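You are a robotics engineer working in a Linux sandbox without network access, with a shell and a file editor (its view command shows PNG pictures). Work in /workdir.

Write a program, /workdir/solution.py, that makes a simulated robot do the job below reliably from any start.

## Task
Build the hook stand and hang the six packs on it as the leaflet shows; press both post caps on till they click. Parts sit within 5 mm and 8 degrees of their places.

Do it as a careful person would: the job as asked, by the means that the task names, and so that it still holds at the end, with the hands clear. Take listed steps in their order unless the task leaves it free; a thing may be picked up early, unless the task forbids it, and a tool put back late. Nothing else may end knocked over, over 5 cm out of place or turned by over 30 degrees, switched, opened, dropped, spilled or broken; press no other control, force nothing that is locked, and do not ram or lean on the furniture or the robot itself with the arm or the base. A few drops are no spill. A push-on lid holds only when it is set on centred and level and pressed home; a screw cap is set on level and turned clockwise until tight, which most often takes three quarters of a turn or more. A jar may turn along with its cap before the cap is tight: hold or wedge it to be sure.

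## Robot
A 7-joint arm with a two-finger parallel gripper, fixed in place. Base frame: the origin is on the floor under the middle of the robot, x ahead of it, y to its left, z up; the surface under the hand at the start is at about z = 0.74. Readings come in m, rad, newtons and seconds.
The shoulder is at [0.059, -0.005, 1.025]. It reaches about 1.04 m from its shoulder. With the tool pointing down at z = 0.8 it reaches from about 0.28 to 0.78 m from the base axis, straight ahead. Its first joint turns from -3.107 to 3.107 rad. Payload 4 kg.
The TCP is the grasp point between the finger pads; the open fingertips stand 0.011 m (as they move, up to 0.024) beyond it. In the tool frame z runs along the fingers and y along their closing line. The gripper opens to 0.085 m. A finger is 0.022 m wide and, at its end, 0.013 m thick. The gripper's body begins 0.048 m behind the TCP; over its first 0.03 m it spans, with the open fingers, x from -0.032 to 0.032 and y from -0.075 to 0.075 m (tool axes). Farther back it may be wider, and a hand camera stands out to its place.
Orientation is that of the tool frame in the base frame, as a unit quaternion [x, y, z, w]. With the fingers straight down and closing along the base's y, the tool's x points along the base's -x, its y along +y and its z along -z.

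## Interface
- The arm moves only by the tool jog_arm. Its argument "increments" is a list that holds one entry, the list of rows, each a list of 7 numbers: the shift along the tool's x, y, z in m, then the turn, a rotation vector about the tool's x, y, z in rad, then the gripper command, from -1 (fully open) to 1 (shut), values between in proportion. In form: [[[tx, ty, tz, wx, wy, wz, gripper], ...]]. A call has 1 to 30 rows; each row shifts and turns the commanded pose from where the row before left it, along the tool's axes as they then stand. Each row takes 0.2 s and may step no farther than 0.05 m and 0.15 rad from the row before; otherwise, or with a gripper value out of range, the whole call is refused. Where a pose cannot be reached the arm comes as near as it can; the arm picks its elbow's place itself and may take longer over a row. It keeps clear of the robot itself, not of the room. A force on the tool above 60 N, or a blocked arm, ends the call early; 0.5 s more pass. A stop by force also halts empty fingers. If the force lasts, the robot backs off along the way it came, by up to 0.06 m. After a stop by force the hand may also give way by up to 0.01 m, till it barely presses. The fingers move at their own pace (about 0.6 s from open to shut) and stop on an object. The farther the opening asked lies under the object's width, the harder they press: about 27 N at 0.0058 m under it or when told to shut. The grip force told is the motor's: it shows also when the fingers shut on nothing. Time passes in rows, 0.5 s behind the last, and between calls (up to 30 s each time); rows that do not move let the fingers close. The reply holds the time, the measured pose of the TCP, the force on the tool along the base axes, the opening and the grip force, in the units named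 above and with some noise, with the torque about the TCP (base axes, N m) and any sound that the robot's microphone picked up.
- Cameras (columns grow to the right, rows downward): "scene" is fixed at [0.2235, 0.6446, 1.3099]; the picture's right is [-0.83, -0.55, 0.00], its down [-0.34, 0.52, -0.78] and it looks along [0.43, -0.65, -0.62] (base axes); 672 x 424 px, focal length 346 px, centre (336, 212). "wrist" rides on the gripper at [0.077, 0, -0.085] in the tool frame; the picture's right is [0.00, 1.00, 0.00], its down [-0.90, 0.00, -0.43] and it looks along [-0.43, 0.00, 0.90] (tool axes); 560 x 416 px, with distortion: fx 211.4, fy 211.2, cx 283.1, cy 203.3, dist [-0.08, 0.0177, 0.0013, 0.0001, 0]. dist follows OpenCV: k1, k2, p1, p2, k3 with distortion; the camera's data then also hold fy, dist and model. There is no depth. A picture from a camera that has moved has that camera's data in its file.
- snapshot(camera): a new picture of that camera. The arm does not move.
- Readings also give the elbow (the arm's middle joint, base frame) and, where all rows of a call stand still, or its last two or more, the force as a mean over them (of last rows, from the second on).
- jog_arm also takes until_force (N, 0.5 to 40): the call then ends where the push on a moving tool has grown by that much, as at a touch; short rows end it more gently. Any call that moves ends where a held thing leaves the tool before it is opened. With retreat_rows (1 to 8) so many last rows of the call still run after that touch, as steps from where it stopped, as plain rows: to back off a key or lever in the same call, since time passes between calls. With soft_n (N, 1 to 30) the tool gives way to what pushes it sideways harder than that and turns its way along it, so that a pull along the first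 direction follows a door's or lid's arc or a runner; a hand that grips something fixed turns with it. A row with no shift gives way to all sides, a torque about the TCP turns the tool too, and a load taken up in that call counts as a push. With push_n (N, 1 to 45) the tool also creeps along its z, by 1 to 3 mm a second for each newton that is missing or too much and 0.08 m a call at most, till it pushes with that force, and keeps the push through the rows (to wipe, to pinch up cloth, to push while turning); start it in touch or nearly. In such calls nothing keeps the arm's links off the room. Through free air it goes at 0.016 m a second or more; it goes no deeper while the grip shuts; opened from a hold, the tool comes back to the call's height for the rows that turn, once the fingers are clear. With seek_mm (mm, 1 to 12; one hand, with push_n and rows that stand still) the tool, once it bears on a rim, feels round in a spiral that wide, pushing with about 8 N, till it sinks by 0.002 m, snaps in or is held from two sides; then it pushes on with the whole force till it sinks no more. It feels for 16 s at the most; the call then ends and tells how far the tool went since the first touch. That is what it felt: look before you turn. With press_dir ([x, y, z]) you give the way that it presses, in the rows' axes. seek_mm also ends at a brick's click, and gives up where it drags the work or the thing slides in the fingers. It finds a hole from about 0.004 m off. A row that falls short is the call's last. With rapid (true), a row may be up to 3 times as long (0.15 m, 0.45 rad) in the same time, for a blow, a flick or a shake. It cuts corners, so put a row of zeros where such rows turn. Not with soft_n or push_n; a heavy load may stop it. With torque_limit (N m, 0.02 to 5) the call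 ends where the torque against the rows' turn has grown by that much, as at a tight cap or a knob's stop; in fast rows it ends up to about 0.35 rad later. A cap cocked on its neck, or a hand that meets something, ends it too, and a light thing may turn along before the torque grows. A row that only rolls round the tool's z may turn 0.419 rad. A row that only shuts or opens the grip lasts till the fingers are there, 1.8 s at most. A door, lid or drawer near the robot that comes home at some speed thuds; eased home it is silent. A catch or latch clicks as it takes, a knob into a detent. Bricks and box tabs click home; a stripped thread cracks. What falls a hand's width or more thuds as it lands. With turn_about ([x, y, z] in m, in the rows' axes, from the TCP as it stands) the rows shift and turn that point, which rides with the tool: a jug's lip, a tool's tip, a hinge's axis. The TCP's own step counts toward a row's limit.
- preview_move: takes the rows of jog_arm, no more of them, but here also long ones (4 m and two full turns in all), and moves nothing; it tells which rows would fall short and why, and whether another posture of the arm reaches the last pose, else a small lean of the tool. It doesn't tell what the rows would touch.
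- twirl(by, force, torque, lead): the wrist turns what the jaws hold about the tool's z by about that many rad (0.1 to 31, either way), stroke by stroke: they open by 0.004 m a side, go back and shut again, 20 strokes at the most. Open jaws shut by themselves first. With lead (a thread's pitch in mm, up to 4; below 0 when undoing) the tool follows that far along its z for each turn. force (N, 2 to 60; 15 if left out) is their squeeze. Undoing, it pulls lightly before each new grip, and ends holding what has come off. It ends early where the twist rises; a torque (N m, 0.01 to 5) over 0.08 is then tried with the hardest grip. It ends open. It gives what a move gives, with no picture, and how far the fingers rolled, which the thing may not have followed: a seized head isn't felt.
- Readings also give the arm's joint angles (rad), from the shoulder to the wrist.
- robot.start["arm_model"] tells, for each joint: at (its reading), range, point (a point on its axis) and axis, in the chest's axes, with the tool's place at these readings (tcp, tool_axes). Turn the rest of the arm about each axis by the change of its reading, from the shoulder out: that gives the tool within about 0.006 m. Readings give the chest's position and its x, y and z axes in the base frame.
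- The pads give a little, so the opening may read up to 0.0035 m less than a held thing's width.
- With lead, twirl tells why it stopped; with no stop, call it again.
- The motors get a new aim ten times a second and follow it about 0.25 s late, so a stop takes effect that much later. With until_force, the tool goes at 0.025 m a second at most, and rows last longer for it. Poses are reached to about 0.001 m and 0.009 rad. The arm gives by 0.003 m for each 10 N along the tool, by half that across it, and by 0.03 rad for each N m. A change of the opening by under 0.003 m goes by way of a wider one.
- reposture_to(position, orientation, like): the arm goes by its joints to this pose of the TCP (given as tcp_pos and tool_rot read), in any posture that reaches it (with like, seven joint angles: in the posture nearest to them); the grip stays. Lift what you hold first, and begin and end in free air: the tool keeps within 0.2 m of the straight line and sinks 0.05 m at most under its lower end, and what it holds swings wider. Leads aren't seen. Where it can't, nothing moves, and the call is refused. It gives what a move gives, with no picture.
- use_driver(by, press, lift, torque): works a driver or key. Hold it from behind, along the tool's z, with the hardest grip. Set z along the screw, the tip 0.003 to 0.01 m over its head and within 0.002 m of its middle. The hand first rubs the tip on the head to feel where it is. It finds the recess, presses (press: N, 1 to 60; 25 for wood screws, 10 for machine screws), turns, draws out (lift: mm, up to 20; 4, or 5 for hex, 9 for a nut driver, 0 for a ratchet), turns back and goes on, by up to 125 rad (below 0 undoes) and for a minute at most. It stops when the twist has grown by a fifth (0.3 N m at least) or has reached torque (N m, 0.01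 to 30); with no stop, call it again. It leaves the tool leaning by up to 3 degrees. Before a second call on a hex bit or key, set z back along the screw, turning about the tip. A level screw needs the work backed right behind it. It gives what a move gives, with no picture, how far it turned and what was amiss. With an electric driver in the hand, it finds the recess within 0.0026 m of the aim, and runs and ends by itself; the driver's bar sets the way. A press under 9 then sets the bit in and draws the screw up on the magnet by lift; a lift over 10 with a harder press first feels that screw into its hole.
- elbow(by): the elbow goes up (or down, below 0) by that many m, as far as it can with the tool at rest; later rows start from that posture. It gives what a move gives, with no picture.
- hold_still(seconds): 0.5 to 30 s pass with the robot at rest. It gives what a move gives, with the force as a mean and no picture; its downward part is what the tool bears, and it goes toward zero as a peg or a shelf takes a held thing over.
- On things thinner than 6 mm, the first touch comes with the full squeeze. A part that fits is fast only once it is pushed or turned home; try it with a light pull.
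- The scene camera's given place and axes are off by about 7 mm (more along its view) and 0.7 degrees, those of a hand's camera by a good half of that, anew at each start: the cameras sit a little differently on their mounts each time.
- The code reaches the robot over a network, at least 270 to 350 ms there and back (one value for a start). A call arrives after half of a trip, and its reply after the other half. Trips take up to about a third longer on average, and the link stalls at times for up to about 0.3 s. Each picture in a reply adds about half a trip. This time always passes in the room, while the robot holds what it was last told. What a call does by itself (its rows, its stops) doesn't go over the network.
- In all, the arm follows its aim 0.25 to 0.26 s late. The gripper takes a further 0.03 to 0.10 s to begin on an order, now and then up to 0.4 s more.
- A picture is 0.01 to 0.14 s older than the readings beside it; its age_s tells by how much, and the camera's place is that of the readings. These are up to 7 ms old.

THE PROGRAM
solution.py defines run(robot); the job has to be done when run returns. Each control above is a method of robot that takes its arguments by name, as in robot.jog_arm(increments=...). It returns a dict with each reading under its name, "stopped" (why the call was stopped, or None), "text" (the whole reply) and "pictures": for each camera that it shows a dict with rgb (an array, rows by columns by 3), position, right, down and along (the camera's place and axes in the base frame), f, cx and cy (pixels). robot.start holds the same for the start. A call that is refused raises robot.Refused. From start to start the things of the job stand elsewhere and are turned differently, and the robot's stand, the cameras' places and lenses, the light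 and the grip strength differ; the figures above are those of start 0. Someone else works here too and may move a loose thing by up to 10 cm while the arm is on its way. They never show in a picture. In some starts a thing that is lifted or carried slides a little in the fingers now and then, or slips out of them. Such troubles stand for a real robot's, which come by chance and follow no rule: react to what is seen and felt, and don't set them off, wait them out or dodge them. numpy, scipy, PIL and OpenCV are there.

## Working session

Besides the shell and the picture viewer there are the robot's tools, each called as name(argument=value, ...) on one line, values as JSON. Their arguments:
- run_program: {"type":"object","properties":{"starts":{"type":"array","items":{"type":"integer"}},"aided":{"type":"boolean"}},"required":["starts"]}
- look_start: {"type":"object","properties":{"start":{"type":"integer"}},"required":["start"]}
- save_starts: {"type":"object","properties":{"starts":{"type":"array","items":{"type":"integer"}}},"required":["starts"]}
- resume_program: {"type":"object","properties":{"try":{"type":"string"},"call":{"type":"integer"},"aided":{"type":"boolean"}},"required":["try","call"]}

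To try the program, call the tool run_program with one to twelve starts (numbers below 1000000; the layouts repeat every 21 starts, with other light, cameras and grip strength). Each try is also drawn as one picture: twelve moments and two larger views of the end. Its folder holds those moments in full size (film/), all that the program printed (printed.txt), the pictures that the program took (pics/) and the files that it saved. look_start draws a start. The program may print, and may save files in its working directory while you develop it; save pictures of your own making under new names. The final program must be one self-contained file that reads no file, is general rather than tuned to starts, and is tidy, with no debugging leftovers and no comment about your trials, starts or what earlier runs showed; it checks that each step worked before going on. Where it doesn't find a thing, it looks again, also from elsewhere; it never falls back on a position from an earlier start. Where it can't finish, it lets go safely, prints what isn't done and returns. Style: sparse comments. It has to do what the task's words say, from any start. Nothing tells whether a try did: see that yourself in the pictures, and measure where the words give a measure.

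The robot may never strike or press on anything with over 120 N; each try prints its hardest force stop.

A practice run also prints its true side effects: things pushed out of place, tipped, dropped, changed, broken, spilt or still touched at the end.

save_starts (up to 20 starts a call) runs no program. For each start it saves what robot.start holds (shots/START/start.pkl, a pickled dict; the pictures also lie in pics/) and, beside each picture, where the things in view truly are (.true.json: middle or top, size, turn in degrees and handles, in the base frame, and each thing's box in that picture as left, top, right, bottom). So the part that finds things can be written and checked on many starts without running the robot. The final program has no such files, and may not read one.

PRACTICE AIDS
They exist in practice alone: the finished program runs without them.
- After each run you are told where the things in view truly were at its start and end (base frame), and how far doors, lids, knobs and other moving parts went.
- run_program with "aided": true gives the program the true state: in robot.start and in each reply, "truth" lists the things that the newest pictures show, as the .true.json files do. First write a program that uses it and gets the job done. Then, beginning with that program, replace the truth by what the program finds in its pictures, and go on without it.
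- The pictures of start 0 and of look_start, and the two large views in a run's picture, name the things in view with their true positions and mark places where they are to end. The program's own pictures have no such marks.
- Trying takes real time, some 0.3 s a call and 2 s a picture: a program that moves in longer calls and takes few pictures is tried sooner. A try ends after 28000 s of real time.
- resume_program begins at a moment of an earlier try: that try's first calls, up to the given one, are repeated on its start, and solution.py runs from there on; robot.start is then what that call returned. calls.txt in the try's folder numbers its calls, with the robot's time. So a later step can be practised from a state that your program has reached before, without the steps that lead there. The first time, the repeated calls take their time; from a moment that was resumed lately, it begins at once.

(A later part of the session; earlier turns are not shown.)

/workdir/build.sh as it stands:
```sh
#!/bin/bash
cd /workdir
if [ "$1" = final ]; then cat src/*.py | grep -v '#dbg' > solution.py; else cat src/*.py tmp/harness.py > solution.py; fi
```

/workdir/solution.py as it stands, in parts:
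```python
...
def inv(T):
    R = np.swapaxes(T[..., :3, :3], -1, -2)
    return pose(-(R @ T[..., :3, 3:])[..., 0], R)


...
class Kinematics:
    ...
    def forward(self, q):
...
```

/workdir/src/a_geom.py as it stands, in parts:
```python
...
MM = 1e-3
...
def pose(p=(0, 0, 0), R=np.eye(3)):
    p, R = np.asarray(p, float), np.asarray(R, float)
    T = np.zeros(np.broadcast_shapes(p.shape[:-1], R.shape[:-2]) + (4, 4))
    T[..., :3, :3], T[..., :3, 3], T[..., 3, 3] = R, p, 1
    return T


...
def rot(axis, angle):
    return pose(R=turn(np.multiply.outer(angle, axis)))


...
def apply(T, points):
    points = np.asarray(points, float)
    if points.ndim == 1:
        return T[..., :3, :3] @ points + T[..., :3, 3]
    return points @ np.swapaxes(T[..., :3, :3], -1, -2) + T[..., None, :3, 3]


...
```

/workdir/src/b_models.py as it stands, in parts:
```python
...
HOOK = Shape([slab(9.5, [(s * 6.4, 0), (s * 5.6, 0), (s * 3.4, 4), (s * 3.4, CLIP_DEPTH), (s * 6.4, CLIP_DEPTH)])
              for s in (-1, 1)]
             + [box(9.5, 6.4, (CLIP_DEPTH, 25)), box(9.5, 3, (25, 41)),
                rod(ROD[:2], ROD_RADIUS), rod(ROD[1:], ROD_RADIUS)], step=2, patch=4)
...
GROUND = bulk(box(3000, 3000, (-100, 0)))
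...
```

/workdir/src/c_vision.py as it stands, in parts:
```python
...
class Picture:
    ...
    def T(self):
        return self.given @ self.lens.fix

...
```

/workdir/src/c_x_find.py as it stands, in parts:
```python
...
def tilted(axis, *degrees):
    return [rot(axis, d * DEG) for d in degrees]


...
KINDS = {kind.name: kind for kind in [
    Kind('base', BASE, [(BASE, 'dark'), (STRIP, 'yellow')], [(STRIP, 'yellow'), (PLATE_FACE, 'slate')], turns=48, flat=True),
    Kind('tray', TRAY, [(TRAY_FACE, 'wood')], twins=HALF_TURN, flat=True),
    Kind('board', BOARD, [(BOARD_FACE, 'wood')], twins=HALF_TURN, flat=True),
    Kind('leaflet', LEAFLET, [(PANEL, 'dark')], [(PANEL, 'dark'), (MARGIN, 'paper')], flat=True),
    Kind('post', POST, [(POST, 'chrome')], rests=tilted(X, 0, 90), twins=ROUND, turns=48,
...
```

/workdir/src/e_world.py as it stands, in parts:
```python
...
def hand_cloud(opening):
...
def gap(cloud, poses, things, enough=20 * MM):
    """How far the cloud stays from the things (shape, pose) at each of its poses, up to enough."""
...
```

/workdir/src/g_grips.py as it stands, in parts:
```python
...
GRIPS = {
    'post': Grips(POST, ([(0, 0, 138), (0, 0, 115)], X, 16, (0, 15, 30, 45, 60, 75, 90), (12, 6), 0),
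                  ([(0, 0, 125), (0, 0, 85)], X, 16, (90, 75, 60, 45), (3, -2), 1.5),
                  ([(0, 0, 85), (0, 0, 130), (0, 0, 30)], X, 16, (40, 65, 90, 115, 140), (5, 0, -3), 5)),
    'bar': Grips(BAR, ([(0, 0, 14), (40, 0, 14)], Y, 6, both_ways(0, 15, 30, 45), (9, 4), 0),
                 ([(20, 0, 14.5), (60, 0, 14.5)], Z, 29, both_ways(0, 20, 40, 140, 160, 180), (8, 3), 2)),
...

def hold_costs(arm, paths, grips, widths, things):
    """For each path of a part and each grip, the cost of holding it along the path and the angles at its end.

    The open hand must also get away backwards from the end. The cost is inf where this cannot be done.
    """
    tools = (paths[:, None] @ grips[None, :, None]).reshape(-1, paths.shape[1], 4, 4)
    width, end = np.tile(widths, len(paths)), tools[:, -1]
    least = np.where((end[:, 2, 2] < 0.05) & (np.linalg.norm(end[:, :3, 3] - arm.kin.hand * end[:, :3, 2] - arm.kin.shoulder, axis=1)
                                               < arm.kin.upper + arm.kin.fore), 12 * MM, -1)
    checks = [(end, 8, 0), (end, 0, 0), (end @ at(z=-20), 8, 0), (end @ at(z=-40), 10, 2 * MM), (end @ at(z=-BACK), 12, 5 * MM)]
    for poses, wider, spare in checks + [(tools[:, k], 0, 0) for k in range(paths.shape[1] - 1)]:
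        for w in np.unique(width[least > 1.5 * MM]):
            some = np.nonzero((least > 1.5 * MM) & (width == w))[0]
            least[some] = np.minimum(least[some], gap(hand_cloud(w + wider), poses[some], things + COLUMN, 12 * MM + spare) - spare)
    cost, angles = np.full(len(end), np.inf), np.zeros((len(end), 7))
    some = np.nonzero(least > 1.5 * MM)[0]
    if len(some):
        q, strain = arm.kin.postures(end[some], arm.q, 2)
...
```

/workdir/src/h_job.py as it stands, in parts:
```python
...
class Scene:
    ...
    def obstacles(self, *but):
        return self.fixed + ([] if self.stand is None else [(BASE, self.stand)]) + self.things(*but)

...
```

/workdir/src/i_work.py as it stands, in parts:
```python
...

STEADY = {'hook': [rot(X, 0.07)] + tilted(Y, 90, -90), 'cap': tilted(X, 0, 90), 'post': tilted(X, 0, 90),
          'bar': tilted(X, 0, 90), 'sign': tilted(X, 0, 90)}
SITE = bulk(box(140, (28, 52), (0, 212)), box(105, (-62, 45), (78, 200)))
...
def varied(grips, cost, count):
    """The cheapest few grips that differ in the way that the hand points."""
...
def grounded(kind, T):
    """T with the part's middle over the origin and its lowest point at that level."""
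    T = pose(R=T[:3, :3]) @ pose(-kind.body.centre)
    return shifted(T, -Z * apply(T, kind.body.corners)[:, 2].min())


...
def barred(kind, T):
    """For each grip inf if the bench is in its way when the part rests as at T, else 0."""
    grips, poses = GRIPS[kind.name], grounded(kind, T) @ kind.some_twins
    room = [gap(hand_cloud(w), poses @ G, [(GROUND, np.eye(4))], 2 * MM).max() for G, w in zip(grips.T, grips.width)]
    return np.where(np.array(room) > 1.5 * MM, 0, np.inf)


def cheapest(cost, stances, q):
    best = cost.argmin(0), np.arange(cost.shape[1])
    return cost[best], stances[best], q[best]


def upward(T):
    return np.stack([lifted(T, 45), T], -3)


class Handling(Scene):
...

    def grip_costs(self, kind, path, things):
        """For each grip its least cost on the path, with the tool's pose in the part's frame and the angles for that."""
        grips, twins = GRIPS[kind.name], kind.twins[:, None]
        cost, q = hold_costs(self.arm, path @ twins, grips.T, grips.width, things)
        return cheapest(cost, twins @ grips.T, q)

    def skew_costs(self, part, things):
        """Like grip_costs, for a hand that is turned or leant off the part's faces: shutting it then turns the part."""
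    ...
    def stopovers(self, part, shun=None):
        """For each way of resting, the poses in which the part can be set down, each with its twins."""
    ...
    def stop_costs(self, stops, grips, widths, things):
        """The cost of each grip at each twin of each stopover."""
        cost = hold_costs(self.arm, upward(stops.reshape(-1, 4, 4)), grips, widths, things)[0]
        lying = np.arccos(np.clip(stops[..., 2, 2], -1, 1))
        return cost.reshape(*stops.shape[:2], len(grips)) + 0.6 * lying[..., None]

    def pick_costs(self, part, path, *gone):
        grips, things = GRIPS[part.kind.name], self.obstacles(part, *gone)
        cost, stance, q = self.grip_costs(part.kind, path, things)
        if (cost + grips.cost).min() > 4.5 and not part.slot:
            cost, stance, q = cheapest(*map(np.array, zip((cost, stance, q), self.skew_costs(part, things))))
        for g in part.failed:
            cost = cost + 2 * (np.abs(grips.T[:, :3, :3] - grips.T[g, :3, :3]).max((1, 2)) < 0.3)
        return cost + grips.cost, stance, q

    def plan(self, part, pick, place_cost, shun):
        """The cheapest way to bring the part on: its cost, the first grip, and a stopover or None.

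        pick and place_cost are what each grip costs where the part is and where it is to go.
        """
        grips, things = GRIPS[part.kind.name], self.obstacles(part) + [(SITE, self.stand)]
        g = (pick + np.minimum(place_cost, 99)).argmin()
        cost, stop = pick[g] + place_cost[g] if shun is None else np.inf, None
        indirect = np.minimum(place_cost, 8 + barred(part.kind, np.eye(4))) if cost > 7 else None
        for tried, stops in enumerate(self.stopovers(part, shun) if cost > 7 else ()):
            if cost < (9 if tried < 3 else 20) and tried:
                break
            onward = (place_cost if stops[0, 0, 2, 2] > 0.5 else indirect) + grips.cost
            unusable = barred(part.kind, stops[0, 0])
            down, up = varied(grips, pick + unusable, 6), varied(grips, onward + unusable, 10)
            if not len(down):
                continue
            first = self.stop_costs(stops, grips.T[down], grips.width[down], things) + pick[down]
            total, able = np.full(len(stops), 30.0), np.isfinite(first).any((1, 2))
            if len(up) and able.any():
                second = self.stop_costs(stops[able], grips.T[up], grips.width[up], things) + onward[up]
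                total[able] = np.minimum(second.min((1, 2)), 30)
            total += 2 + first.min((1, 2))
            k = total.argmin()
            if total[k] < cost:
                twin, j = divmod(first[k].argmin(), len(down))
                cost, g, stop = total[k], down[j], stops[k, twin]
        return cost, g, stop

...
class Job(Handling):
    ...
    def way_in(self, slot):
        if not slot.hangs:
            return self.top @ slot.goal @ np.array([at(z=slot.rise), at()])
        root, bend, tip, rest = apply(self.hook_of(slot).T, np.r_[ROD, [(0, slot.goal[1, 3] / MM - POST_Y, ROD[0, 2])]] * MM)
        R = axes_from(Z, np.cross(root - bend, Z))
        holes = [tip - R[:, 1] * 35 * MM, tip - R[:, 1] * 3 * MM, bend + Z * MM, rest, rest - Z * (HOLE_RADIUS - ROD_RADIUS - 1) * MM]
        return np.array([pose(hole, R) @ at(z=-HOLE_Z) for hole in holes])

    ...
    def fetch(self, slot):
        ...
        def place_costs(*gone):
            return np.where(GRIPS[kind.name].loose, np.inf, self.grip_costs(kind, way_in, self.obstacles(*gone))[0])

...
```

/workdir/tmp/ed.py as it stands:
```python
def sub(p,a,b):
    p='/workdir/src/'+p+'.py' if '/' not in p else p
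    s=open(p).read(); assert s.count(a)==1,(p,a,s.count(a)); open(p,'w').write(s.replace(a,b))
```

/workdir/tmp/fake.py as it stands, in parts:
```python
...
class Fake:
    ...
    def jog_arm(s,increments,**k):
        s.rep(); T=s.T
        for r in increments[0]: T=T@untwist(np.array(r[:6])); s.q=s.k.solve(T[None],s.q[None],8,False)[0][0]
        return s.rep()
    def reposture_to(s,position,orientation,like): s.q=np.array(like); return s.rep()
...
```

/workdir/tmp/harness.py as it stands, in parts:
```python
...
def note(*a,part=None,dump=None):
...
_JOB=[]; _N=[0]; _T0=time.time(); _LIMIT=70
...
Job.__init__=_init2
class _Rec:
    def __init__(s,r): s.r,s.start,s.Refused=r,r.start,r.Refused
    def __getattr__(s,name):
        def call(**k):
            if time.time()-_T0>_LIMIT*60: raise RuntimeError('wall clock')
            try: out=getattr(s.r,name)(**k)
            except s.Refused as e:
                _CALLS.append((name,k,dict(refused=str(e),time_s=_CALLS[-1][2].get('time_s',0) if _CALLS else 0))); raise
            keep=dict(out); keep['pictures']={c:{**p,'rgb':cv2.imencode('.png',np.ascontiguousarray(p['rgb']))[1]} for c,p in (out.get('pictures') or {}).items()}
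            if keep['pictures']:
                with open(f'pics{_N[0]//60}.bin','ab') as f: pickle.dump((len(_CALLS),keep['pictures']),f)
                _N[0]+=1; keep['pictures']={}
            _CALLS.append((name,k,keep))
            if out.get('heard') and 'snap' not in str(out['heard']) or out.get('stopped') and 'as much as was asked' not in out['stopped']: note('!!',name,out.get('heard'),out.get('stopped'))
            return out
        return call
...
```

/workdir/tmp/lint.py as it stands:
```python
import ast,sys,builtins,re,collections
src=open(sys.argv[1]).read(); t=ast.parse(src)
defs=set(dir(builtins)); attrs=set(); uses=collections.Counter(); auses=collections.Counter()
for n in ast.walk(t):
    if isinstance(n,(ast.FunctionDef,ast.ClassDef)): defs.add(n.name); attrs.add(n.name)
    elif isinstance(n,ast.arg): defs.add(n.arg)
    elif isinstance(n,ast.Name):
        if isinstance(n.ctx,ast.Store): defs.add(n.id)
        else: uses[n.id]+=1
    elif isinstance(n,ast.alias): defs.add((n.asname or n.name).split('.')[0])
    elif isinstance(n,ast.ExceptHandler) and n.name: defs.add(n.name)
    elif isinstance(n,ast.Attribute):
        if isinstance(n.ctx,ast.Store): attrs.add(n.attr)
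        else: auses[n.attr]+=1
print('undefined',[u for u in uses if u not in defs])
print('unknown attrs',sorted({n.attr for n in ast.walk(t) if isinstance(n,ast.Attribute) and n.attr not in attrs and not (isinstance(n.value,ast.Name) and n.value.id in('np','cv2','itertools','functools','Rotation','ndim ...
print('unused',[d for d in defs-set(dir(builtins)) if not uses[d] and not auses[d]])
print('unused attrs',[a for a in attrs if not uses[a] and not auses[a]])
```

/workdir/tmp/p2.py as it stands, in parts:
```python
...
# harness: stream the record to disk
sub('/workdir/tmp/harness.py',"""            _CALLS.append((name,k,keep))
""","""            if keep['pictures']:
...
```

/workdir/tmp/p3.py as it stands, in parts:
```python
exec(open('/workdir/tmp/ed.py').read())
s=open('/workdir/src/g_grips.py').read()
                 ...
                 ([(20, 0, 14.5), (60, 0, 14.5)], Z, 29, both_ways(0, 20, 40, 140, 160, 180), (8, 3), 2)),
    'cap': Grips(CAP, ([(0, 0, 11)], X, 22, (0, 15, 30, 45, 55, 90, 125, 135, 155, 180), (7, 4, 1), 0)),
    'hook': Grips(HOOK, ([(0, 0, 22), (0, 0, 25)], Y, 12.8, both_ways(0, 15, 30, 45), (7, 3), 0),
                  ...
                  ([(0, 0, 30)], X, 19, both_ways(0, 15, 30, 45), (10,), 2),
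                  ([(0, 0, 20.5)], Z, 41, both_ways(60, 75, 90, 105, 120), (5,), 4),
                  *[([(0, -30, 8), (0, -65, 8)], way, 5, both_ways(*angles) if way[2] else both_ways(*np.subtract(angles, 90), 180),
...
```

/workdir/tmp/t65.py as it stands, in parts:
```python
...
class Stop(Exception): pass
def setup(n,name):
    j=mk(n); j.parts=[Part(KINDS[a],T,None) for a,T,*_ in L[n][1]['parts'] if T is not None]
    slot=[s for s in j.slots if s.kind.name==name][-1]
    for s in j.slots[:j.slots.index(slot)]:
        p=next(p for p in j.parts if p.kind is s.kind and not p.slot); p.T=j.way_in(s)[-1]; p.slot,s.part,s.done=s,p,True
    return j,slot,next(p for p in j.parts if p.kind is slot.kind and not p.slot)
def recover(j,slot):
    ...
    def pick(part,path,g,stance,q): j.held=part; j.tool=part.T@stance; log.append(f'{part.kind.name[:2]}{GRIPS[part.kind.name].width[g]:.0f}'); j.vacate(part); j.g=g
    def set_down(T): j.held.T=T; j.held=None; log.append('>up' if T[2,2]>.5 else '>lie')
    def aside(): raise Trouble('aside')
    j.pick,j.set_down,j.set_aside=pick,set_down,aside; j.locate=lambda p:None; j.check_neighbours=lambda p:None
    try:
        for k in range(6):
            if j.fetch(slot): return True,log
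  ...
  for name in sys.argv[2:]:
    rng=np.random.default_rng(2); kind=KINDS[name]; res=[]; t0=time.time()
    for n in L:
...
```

```bash
cd /workdir && export OMP_NUM_THREADS=1 OPENBLAS_NUM_THREADS=1; cat > tmp/p4.py <<'E'
exec(open('/workdir/tmp/ed.py').read())
sub('g_grips',"""(0, 15, 30, 45, 55, 90, 125, 135, 155, 180), (7, 4, 1), 0)),""","""(0, 15, 30, 45, 55, 90, 125, 135), (7, 4, 1), 0),
                 ([(0, 0, 7)], X, 22, (125, 135, 145, 180), (4, 1, -2), 4)),""")
sub('g_grips',"def hold_costs(arm, paths, grips, widths, things):","def hold_costs(arm, paths, grips, widths, things, skip=False):")
sub('g_grips',"""    The open hand must also get away backwards from the end. The cost is inf where this cannot be done.
""","""    The open hand must also get away backwards from the end. The cost is inf where this cannot be done, and for the
    grips to skip.
""")
sub('g_grips',"""    least = np.where((end[:, 2, 2] < 0.05) & (np.linalg.norm(end[:, :3, 3] - arm.kin.hand * end[:, :3, 2] - arm.kin.shoulder, axis=1)
                                               < arm.kin.upper + arm.kin.fore), 12 * MM, -1)
""","""    far = np.linalg.norm(end[:, :3, 3] - arm.kin.hand * end[:, :3, 2] - arm.kin.shoulder, axis=1)
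    least = np.where((end[:, 2, 2] > 0.05) | (far > arm.kin.upper + arm.kin.fore) | np.resize(skip, len(end)), -1, 12 * MM)
""")
sub('i_work',"    def grip_costs(self, kind, path, things):","    def grip_costs(self, kind, path, things, firm=True):")
sub('i_work',"hold_costs(self.arm, path @ twins, grips.T, grips.width, things)","hold_costs(self.arm, path @ twins, grips.T, grips.width, things, grips.loose & firm)")
sub('i_work',"""            cost, stance, q = cheapest(*map(np.array, zip((cost, stance, q), self.skew_costs(part, things))))
""","""            options = self.grip_costs(part.kind, path, things, False), self.skew_costs(part, things)
            cost, stance, q = cheapest(*map(np.array, zip(*options)))
""")
sub('i_work',"np.where(GRIPS[kind.name].loose, np.inf, self.grip_costs(kind, way_in, self.obstacles(*gone))[0])","self.grip_costs(kind, way_in, self.obstacles(*gone))[0]")
sub('i_work',"""        cost, stance, q = self.grip_costs(part.kind, path, things)
        if (cost + grips.cost).min() > 4.5 and not part.slot:
""","""        cost, stance, q = self.grip_costs(part.kind, path, things)
        if ((cost + grips.cost).min() > 4.5 or part.failed) and not part.slot:
""")
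E
python3 tmp/p4.py; (python3 tmp/t65.py 3 cap post & python3 tmp/t65.py 4 hook blue; wait)
```

```text
hook 31 / 44 98 [('ho13', 12), ('ho13 >up ho13', 6), ('ho13 >lie ho13 >up ho13', 3), ('ho5 >lie ho13 >up ho13', 2), ('ho5 >lie ho13', 2), ('ho41 >lie ho13 >up ho13', 2)]
    108 0.6 3 [-0.03, -0.56] ho13 >lie ho13 >lie ho13 >lie ho13 >lie ho13 >lie ho13 >lie
    108 0.54 3 [-0.02, -0.27] or50 >up ho5 >lie ho13 >lie ho13 >lie ho13 >lie ho13 >lie
    111 0.68 0 [0.14, -0.29] ho5 aside
    111 0.68 1 [0.14, -0.38] m for the hand
    112 0.45 3 [-0.13, -0.7] ho13 >lie ho13 >lie ho13 >lie ho13 >lie ho13 >lie ho13 >lie
    112 0.65 3 [0.02, 0.1] ho13 >lie ho13 >lie ho13 >lie ho13 >lie ho13 >lie ho13 >lie
    113 0.27 1 [-0.17, -0.46] ho5 aside
blue 40 / 44 168 [('bl50', 18), ('bl20 >up bl50', 6), ('bl20 >lie bl20 >up bl50', 5), ('bl50 >up bl50', 3), ('bl50 >lie bl50', 3), ('bl50 >lie bl50 >up bl50', 3)]
    113 0.52 3 [0.06, -0.28] m for the hand
    117 0.59 2 [0.13, -0.24] m for the hand
    120 0.81 3 [0.17, -0.08] m for the hand
    124 0.84 4 [0.1, 0.07] m for the hand
cap 33 / 33 183 [('ca22', 17), ('ca22 >lie ca22', 16)]
post 33 / 33 184 [('po16', 32), ('si4 >up po16', 1)]
```

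```bash
cd /workdir && export OMP_NUM_THREADS=1 OPENBLAS_NUM_THREADS=1; cat > tmp/t66.py <<'E'
exec(open('tmp/t65.py').read().split("if __name__=='__main__':\n  N")[0])
kind=KINDS['hook']; G=GRIPS['hook']
for n in (112,108):
  j,slot,part=setup(n,'hook')
  pc=j.grip_costs(kind,j.way_in(slot),j.obstacles(part))[0]
  print(n,[(int(g),(G.T[g,:3,2]).round(2).tolist(),G.T[g,:3,0].round(1).tolist(),round(float(pc[g]),1)) for g in varied(G,pc+G.cost,12)])
  for k in (2,3):
    part.T=pose(apply(j.tray,np.array([-0.13,-0.7,0])))@rot(Z,1.0)@grounded(kind,kind.rests[k])
    pick=j.pick_costs(part,upward(part.T))[0]; un=barred(kind,kind.rests[0])
    print('  ',k,[(int(g),G.T[g,:3,2].round(2).tolist(),round(float(pick[g]),1)) for g in varied(G,pick+un,6)]); c,g,stop=j.plan(part,pick,pc,None); print('     ',c,g,None if stop is None else stop[2,:3].round(2))
E
python3 tmp/t66.py
```

```text
112 [(11, [0.0, 0.0, -1.0], [1.0, -0.0, 0.0], 1.1), (10, [0.0, 0.0, -1.0], [-1.0, 0.0, 0.0], 1.1), (15, [-0.26, 0.0, -0.97], [1.0, 0.0, -0.3], 1.1), (6, [0.26, 0.0, -0.97], [-1.0, 0.0, -0.3], 1.1), (7, [0.26, 0.0, -0.97], [1.0, -0.0, 0.3], 1.2), (14, [-0.26, 0.0, -0.97], [-1.0, 0.0, 0.3], 1.2), (2, [0.5, 0.0, -0.87], [-0.9, 0.0, -0.5], 1.3), (3, [0.5, 0.0, -0.87], [0.9, -0.0, 0.5], 1.4), (47, [-0.5, 0.0, -0.87], [0.9, 0.0, -0.5], 1.4), (46, [-0.5, 0.0, -0.87], [-0.9, 0.0, 0.5], 1.5), (25, [0.71, 0.0, -0.71], [0.7, -0.0, 0.7], 1.7)]
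   2 [(63, [0.87, 0.0, -0.5], 4.4)]
      9.654107769890617 63 [0.   0.07 1.  ]
   3 [(85, [-0.77, 0.0, -0.64], 4.9)]
      15.409181769941576 96 [1. 0. 0.]
108 [(10, [0.0, 0.0, -1.0], [-1.0, 0.0, 0.0], 1.0), (6, [0.26, 0.0, -0.97], [-1.0, 0.0, -0.3], 1.0), (14, [-0.26, 0.0, -0.97], [-1.0, 0.0, 0.3], 1.1), (11, [0.0, 0.0, -1.0], [1.0, -0.0, 0.0], 1.2), (15, [-0.26, 0.0, -0.97], [1.0, 0.0, -0.3], 1.3), (7, [0.26, 0.0, -0.97], [1.0, -0.0, 0.3], 1.3), (2, [0.5, 0.0, -0.87], [-0.9, 0.0, -0.5], 1.2), (3, [0.5, 0.0, -0.87], [0.9, -0.0, 0.5], 1.5), (46, [-0.5, 0.0, -0.87], [-0.9, 0.0, 0.5], 1.4), (47, [-0.5, 0.0, -0.87], [0.9, 0.0, -0.5], 1.7), (25, [0.71, 0.0, -0.71], [0.7, -0.0, 0.7], 1.8)]
   2 []
      13.459164238518188 71 [-1.  0.  0.]
   3 []
      17.496681121264512 99 [1. 0. 0.]
```

```bash
cd /workdir && export OMP_NUM_THREADS=1 OPENBLAS_NUM_THREADS=1; cat > tmp/t67.py <<'E'
exec(open('tmp/t65.py').read().split("if __name__=='__main__':\n  N")[0])
kind=KINDS['hook']; G=GRIPS['hook']
j,slot,part=setup(112,'hook')
part.T=pose(apply(j.tray,np.array([-0.13,-0.7,0])))@rot(Z,1.0)@grounded(kind,kind.rests[3])
bu,b2,b3=barred(kind,STEADY['hook'][0]),barred(kind,kind.rests[2]),barred(kind,kind.rests[3])
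gs=np.nonzero((bu==0)&(b3==0))[0]
for g in gs: print(g,G.width[g],G.T[g,:3,2].round(2),G.T[g,:3,0].round(1),(G.T[g,:3,3]*1000).round(),[round(1000*gap(hand_cloud(G.width[g]+w),(grounded(kind,r)@G.T[g])[None],[(GROUND,np.eye(4))])[0],1) for r in (STEADY['hook'][0],kind.rests[3]) for w in (0,8)])
things=j.obstacles(part)+[(SITE,j.stand)]
for k,stops in enumerate(j.stopovers(part)):
    c=j.stop_costs(stops,G.T[gs],G.width[gs],things)
    print(k,len(stops),stops[0,0,2,2].round(1),np.isfinite(c).sum((0,1)),c.min().round(1))
E
python3 tmp/t67.py
```

```text
81 12.8 [-0.5   0.   -0.87] [ 0.9  0.  -0.5] [15.  0. 35.] [np.float64(7.7), np.float64(7.6), np.float64(2.5), np.float64(2.6)]
82 12.8 [-0.64  0.   -0.77] [-0.8  0.   0.6] [18.  0. 32.] [np.float64(6.4), np.float64(6.3), np.float64(1.7), np.float64(1.7)]
83 12.8 [-0.64  0.   -0.77] [ 0.8  0.  -0.6] [18.  0. 32.] [np.float64(6.4), np.float64(6.3), np.float64(3.1), np.float64(3.3)]
84 12.8 [-0.77  0.   -0.64] [-0.6  0.   0.8] [20.  0. 30.] [np.float64(5.4), np.float64(5.3), np.float64(4.1), np.float64(4.3)]
85 12.8 [-0.77  0.   -0.64] [ 0.6  0.  -0.8] [20.  0. 30.] [np.float64(3.6), np.float64(3.6), np.float64(4.1), np.float64(4.3)]
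88 12.8 [-0.71  0.   -0.71] [-0.7  0.   0.7] [19.  0. 36.] [np.float64(10.9), np.float64(10.7), np.float64(3.6), np.float64(3.7)]
89 12.8 [-0.71  0.   -0.71] [ 0.7  0.  -0.7] [19.  0. 36.] [np.float64(10.9), np.float64(10.7), np.float64(3.6), np.float64(3.7)]
90 12.8 [-0.87  0.   -0.5 ] [-0.5  0.   0.9] [23.  0. 32.] [np.float64(9.7), np.float64(9.6), np.float64(5.4), np.float64(5.6)]
0 34 1.0 [11  7  7  2  0  6  6  0] 0.4
1 32 0.0 [0 0 0 0 0 0 0 0] inf
2 31 0.0 [ 0  1  6  6  8  4  6 10] 1.4
3 27 1.0 [4 3 3 1 1 3 2 1] 0.4
4 27 0.0 [0 0 0 0 0 0 0 0] inf
5 28 0.0 [0 1 3 6 6 3 5 8] 1.5
6 35 1.0 [11  9  8  7  3  9  8  5] 0.4
7 33 0.0 [0 0 0 0 0 0 0 0] inf
8 34 0.0 [2 0 5 6 9 5 5 8] 1.6
9 32 1.0 [6 5 4 2 0 4 3 1] 0.4
10 33 0.0 [0 0 0 0 0 0 0 0] inf
11 32 0.0 [0 0 3 5 6 2 4 5] 1.5
```

```bash
cd /workdir && export OMP_NUM_THREADS=1 OPENBLAS_NUM_THREADS=1; python3 - <<'E'
exec(open('/workdir/tmp/ed.py').read())
sub('i_work',"if cost < (9 if tried < 3 else 20) and tried:","if cost < (9 if tried < 3 else 13) and tried:")
sub('/workdir/tmp/t65.py',"rng=np.random.default_rng(2)","rng=np.random.default_rng(int(os.environ.get('S',2)))")
E
(python3 tmp/t65.py 4 hook & S=3 python3 tmp/t65.py 4 hook; wait)
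```

```text
hook 35 / 44 75 [('ho13', 12), ('ho13 >up ho13', 7), ('ho13 >lie ho13 >up ho13', 5), ('ho5 >lie ho13 >up ho13', 2), ('ho5 >lie ho13', 2), ('ho41 >lie ho13 >up ho13', 2)]
    111 0.68 0 [0.14, -0.29] ho5 aside
    111 0.68 1 [0.14, -0.38] m for the hand
    113 0.27 1 [-0.17, -0.46] ho5 aside
    116 0.59 1 [0.06, -0.47] ho5 aside
    117 0.41 1 [-0.03, -0.33] ho5 aside
    124 0.42 1 [-0.08, -0.65] ho5 aside
    124 0.65 1 [0.16, -0.51] ho5 aside
hook 29 / 44 81 [('ho13', 8), ('ho13 >lie ho13 >up ho13', 7), ('ho13 >up ho13', 4), ('ho13 >lie ho13', 3), ('ho19 >up ho13', 2), ('ho13 >lie ho13 >lie ho13', 1)]
    107 0.53 1 [0.05, -0.31] ho5 aside
    107 0.69 1 [0.16, -0.63] ho5 aside
    108 0.69 1 [0.04, 0.08] ho5 aside
    111 0.78 2 [0.05, 0.12] bl50 >up ho5 aside
    112 0.55 1 [0.12, -0.38] ho5 aside
    113 0.4 1 [-0.04, -0.42] ho5 aside
    113 0.69 1 [0.03, 0.08] ho5 aside
```

```bash
cd /workdir && export OMP_NUM_THREADS=1 OPENBLAS_NUM_THREADS=1; python3 - <<'E'
exec(open('/workdir/tmp/ed.py').read())
sub('i_work',"STEADY = {'hook': [rot(X, 0.07)] + tilted(Y, 90, -90),","STEADY = {'hook': [rot(X, 0.07)] + tilted(Y, 90, -90, 135, -135),")
sub('g_grips',"""                  ([(0, 0, 20.5)], Z, 41,""","""                  *[([(s * 6.5, 0, 24)], Y, 12.8, [s * 135], (7, 3), 4) for s in (-1, 1)],
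                  ([(0, 0, 20.5)], Z, 41,""")
sub('/workdir/tmp/t65.py',"    def set_down(T): j.held.T=T;","""    def set_down(T):
        k=j.held.kind
        if k.name=='hook' and T[2,2]<-.3:
            c=apply(T,HOOK.centre); A=grounded(k,T@rot(Y,np.pi/4)); B=grounded(k,T@rot(Y,-np.pi/4)); T=pose(np.r_[c[:2],apply(T,HOOK.corners)[:,2].min()])@min(A,B,key=lambda A:abs(A[2,2])); log.append('tip')
        j.held.T=T;""")
E
(python3 tmp/t65.py 4 hook & S=3 python3 tmp/t65.py 4 hook; wait)
```

```text
hook 41 / 44 106 [('ho13', 12), ('ho13 >up ho13', 7), ('ho13 >lie ho13 >up ho13', 6), ('ho5 tip >lie ho13 >lie ho13', 3), ('ho13 >lie ho13', 3), ('ho5 >lie ho13 >up ho13', 2)]
    111 0.68 0 [0.14, -0.29] ho5 aside
    111 0.68 1 [0.14, -0.38] m for the hand
    125 0.64 3 [0.2, -0.51] m for the hand
hook 43 / 44 158 [('ho13', 8), ('ho13 >lie ho13 >up ho13', 7), ('ho5 tip >lie ho13 >lie ho13 >up ho13', 6), ('ho5 tip >lie ho13 >lie ho13', 5), ('ho13 >up ho13', 4), ('ho13 >lie ho13', 3)]
    111 0.78 2 [0.05, 0.12] bl50 >up ho5 aside
```

```bash
cd /workdir && export OMP_NUM_THREADS=1 OPENBLAS_NUM_THREADS=1; python3 - <<'E'
exec(open('/workdir/tmp/ed.py').read())
sub('/workdir/tmp/harness.py',"""            try: out=getattr(s.r,name)(**k)
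""","""            try: out=name=='reposture_to' and _stage(s.r,k) or getattr(s.r,name)(**k)
""")
sub('/workdir/tmp/harness.py',"class _Rec:","""import random
_ODDS={'post':.3,'bar':.5,'cap':.45,'hook':.5,'pack':.4,'sign':.7}
_WANT={k for k,p in _ODDS.items() if random.SystemRandom().random()<p}
def _stage(r,k):
    j=_JOB[0]; R=random.SystemRandom()
    if not (j.held and j.arm.load): return
    name=j.held.kind.name; name=name if name in _ODDS else 'pack'
    if name not in _WANT or R.random()>(0.6 if name in ('bar','sign') else 0.3): return
    q=j.arm.q+R.uniform(.1,.8)*(np.array(k['like'])-j.arm.q); T=j.arm.kin.forward(q[None])[0][0]
    try: r.reposture_to(position=T[:3,3].tolist(),like=q.tolist(),orientation=Rotation.from_matrix(T[:3,:3]).as_quat().tolist())
    except r.Refused: return
    _WANT.discard(name); note('STAGED',name,apply(inv(j.tray),T[:3,3])*1000)
    r.jog_arm(increments=[[[0.0]*6+[float(np.clip(1-(j.arm.opening+25)/42.5,-1,1))]]*4])
    return r.jog_arm(increments=[[[0.0]*6+[1.0]]])
class _Rec:""")
E
./build.sh && python3 tmp/lint.py solution.py | head
```

```text
undefined []
unknown attrs ['SystemRandom', 'add', 'all', 'any', 'append', 'argmax', 'argmin', 'as_matrix', 'as_quat', 'as_rotvec', 'astype', 'cache_clear', 'copy', 'default_rng', 'discard', 'dump', 'dumps', 'equations', 'flush', 'format_exc', 'get', 'getrusage', 'hold_still', 'index', 'items', 'jog_arm', 'join', 'max', 'mean', 'min', 'multivariate_normal', 'ndim', 'neighbors', 'norm', 'normal', 'outer', 'print_exc', 'process_time', 'random', 'ravel', 'reduce', 'reduceat', 'replace', 'reposture_to', 'reshape', 'round', 'ru_maxrss', 'shape', 'simplices', 'snapshot', 'split', 'sum', 'time', 'tolist', 'uniform', 'values', 'var', 'write']
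unused ['_', '__getattr__']
unused attrs ['__getattr__']
```

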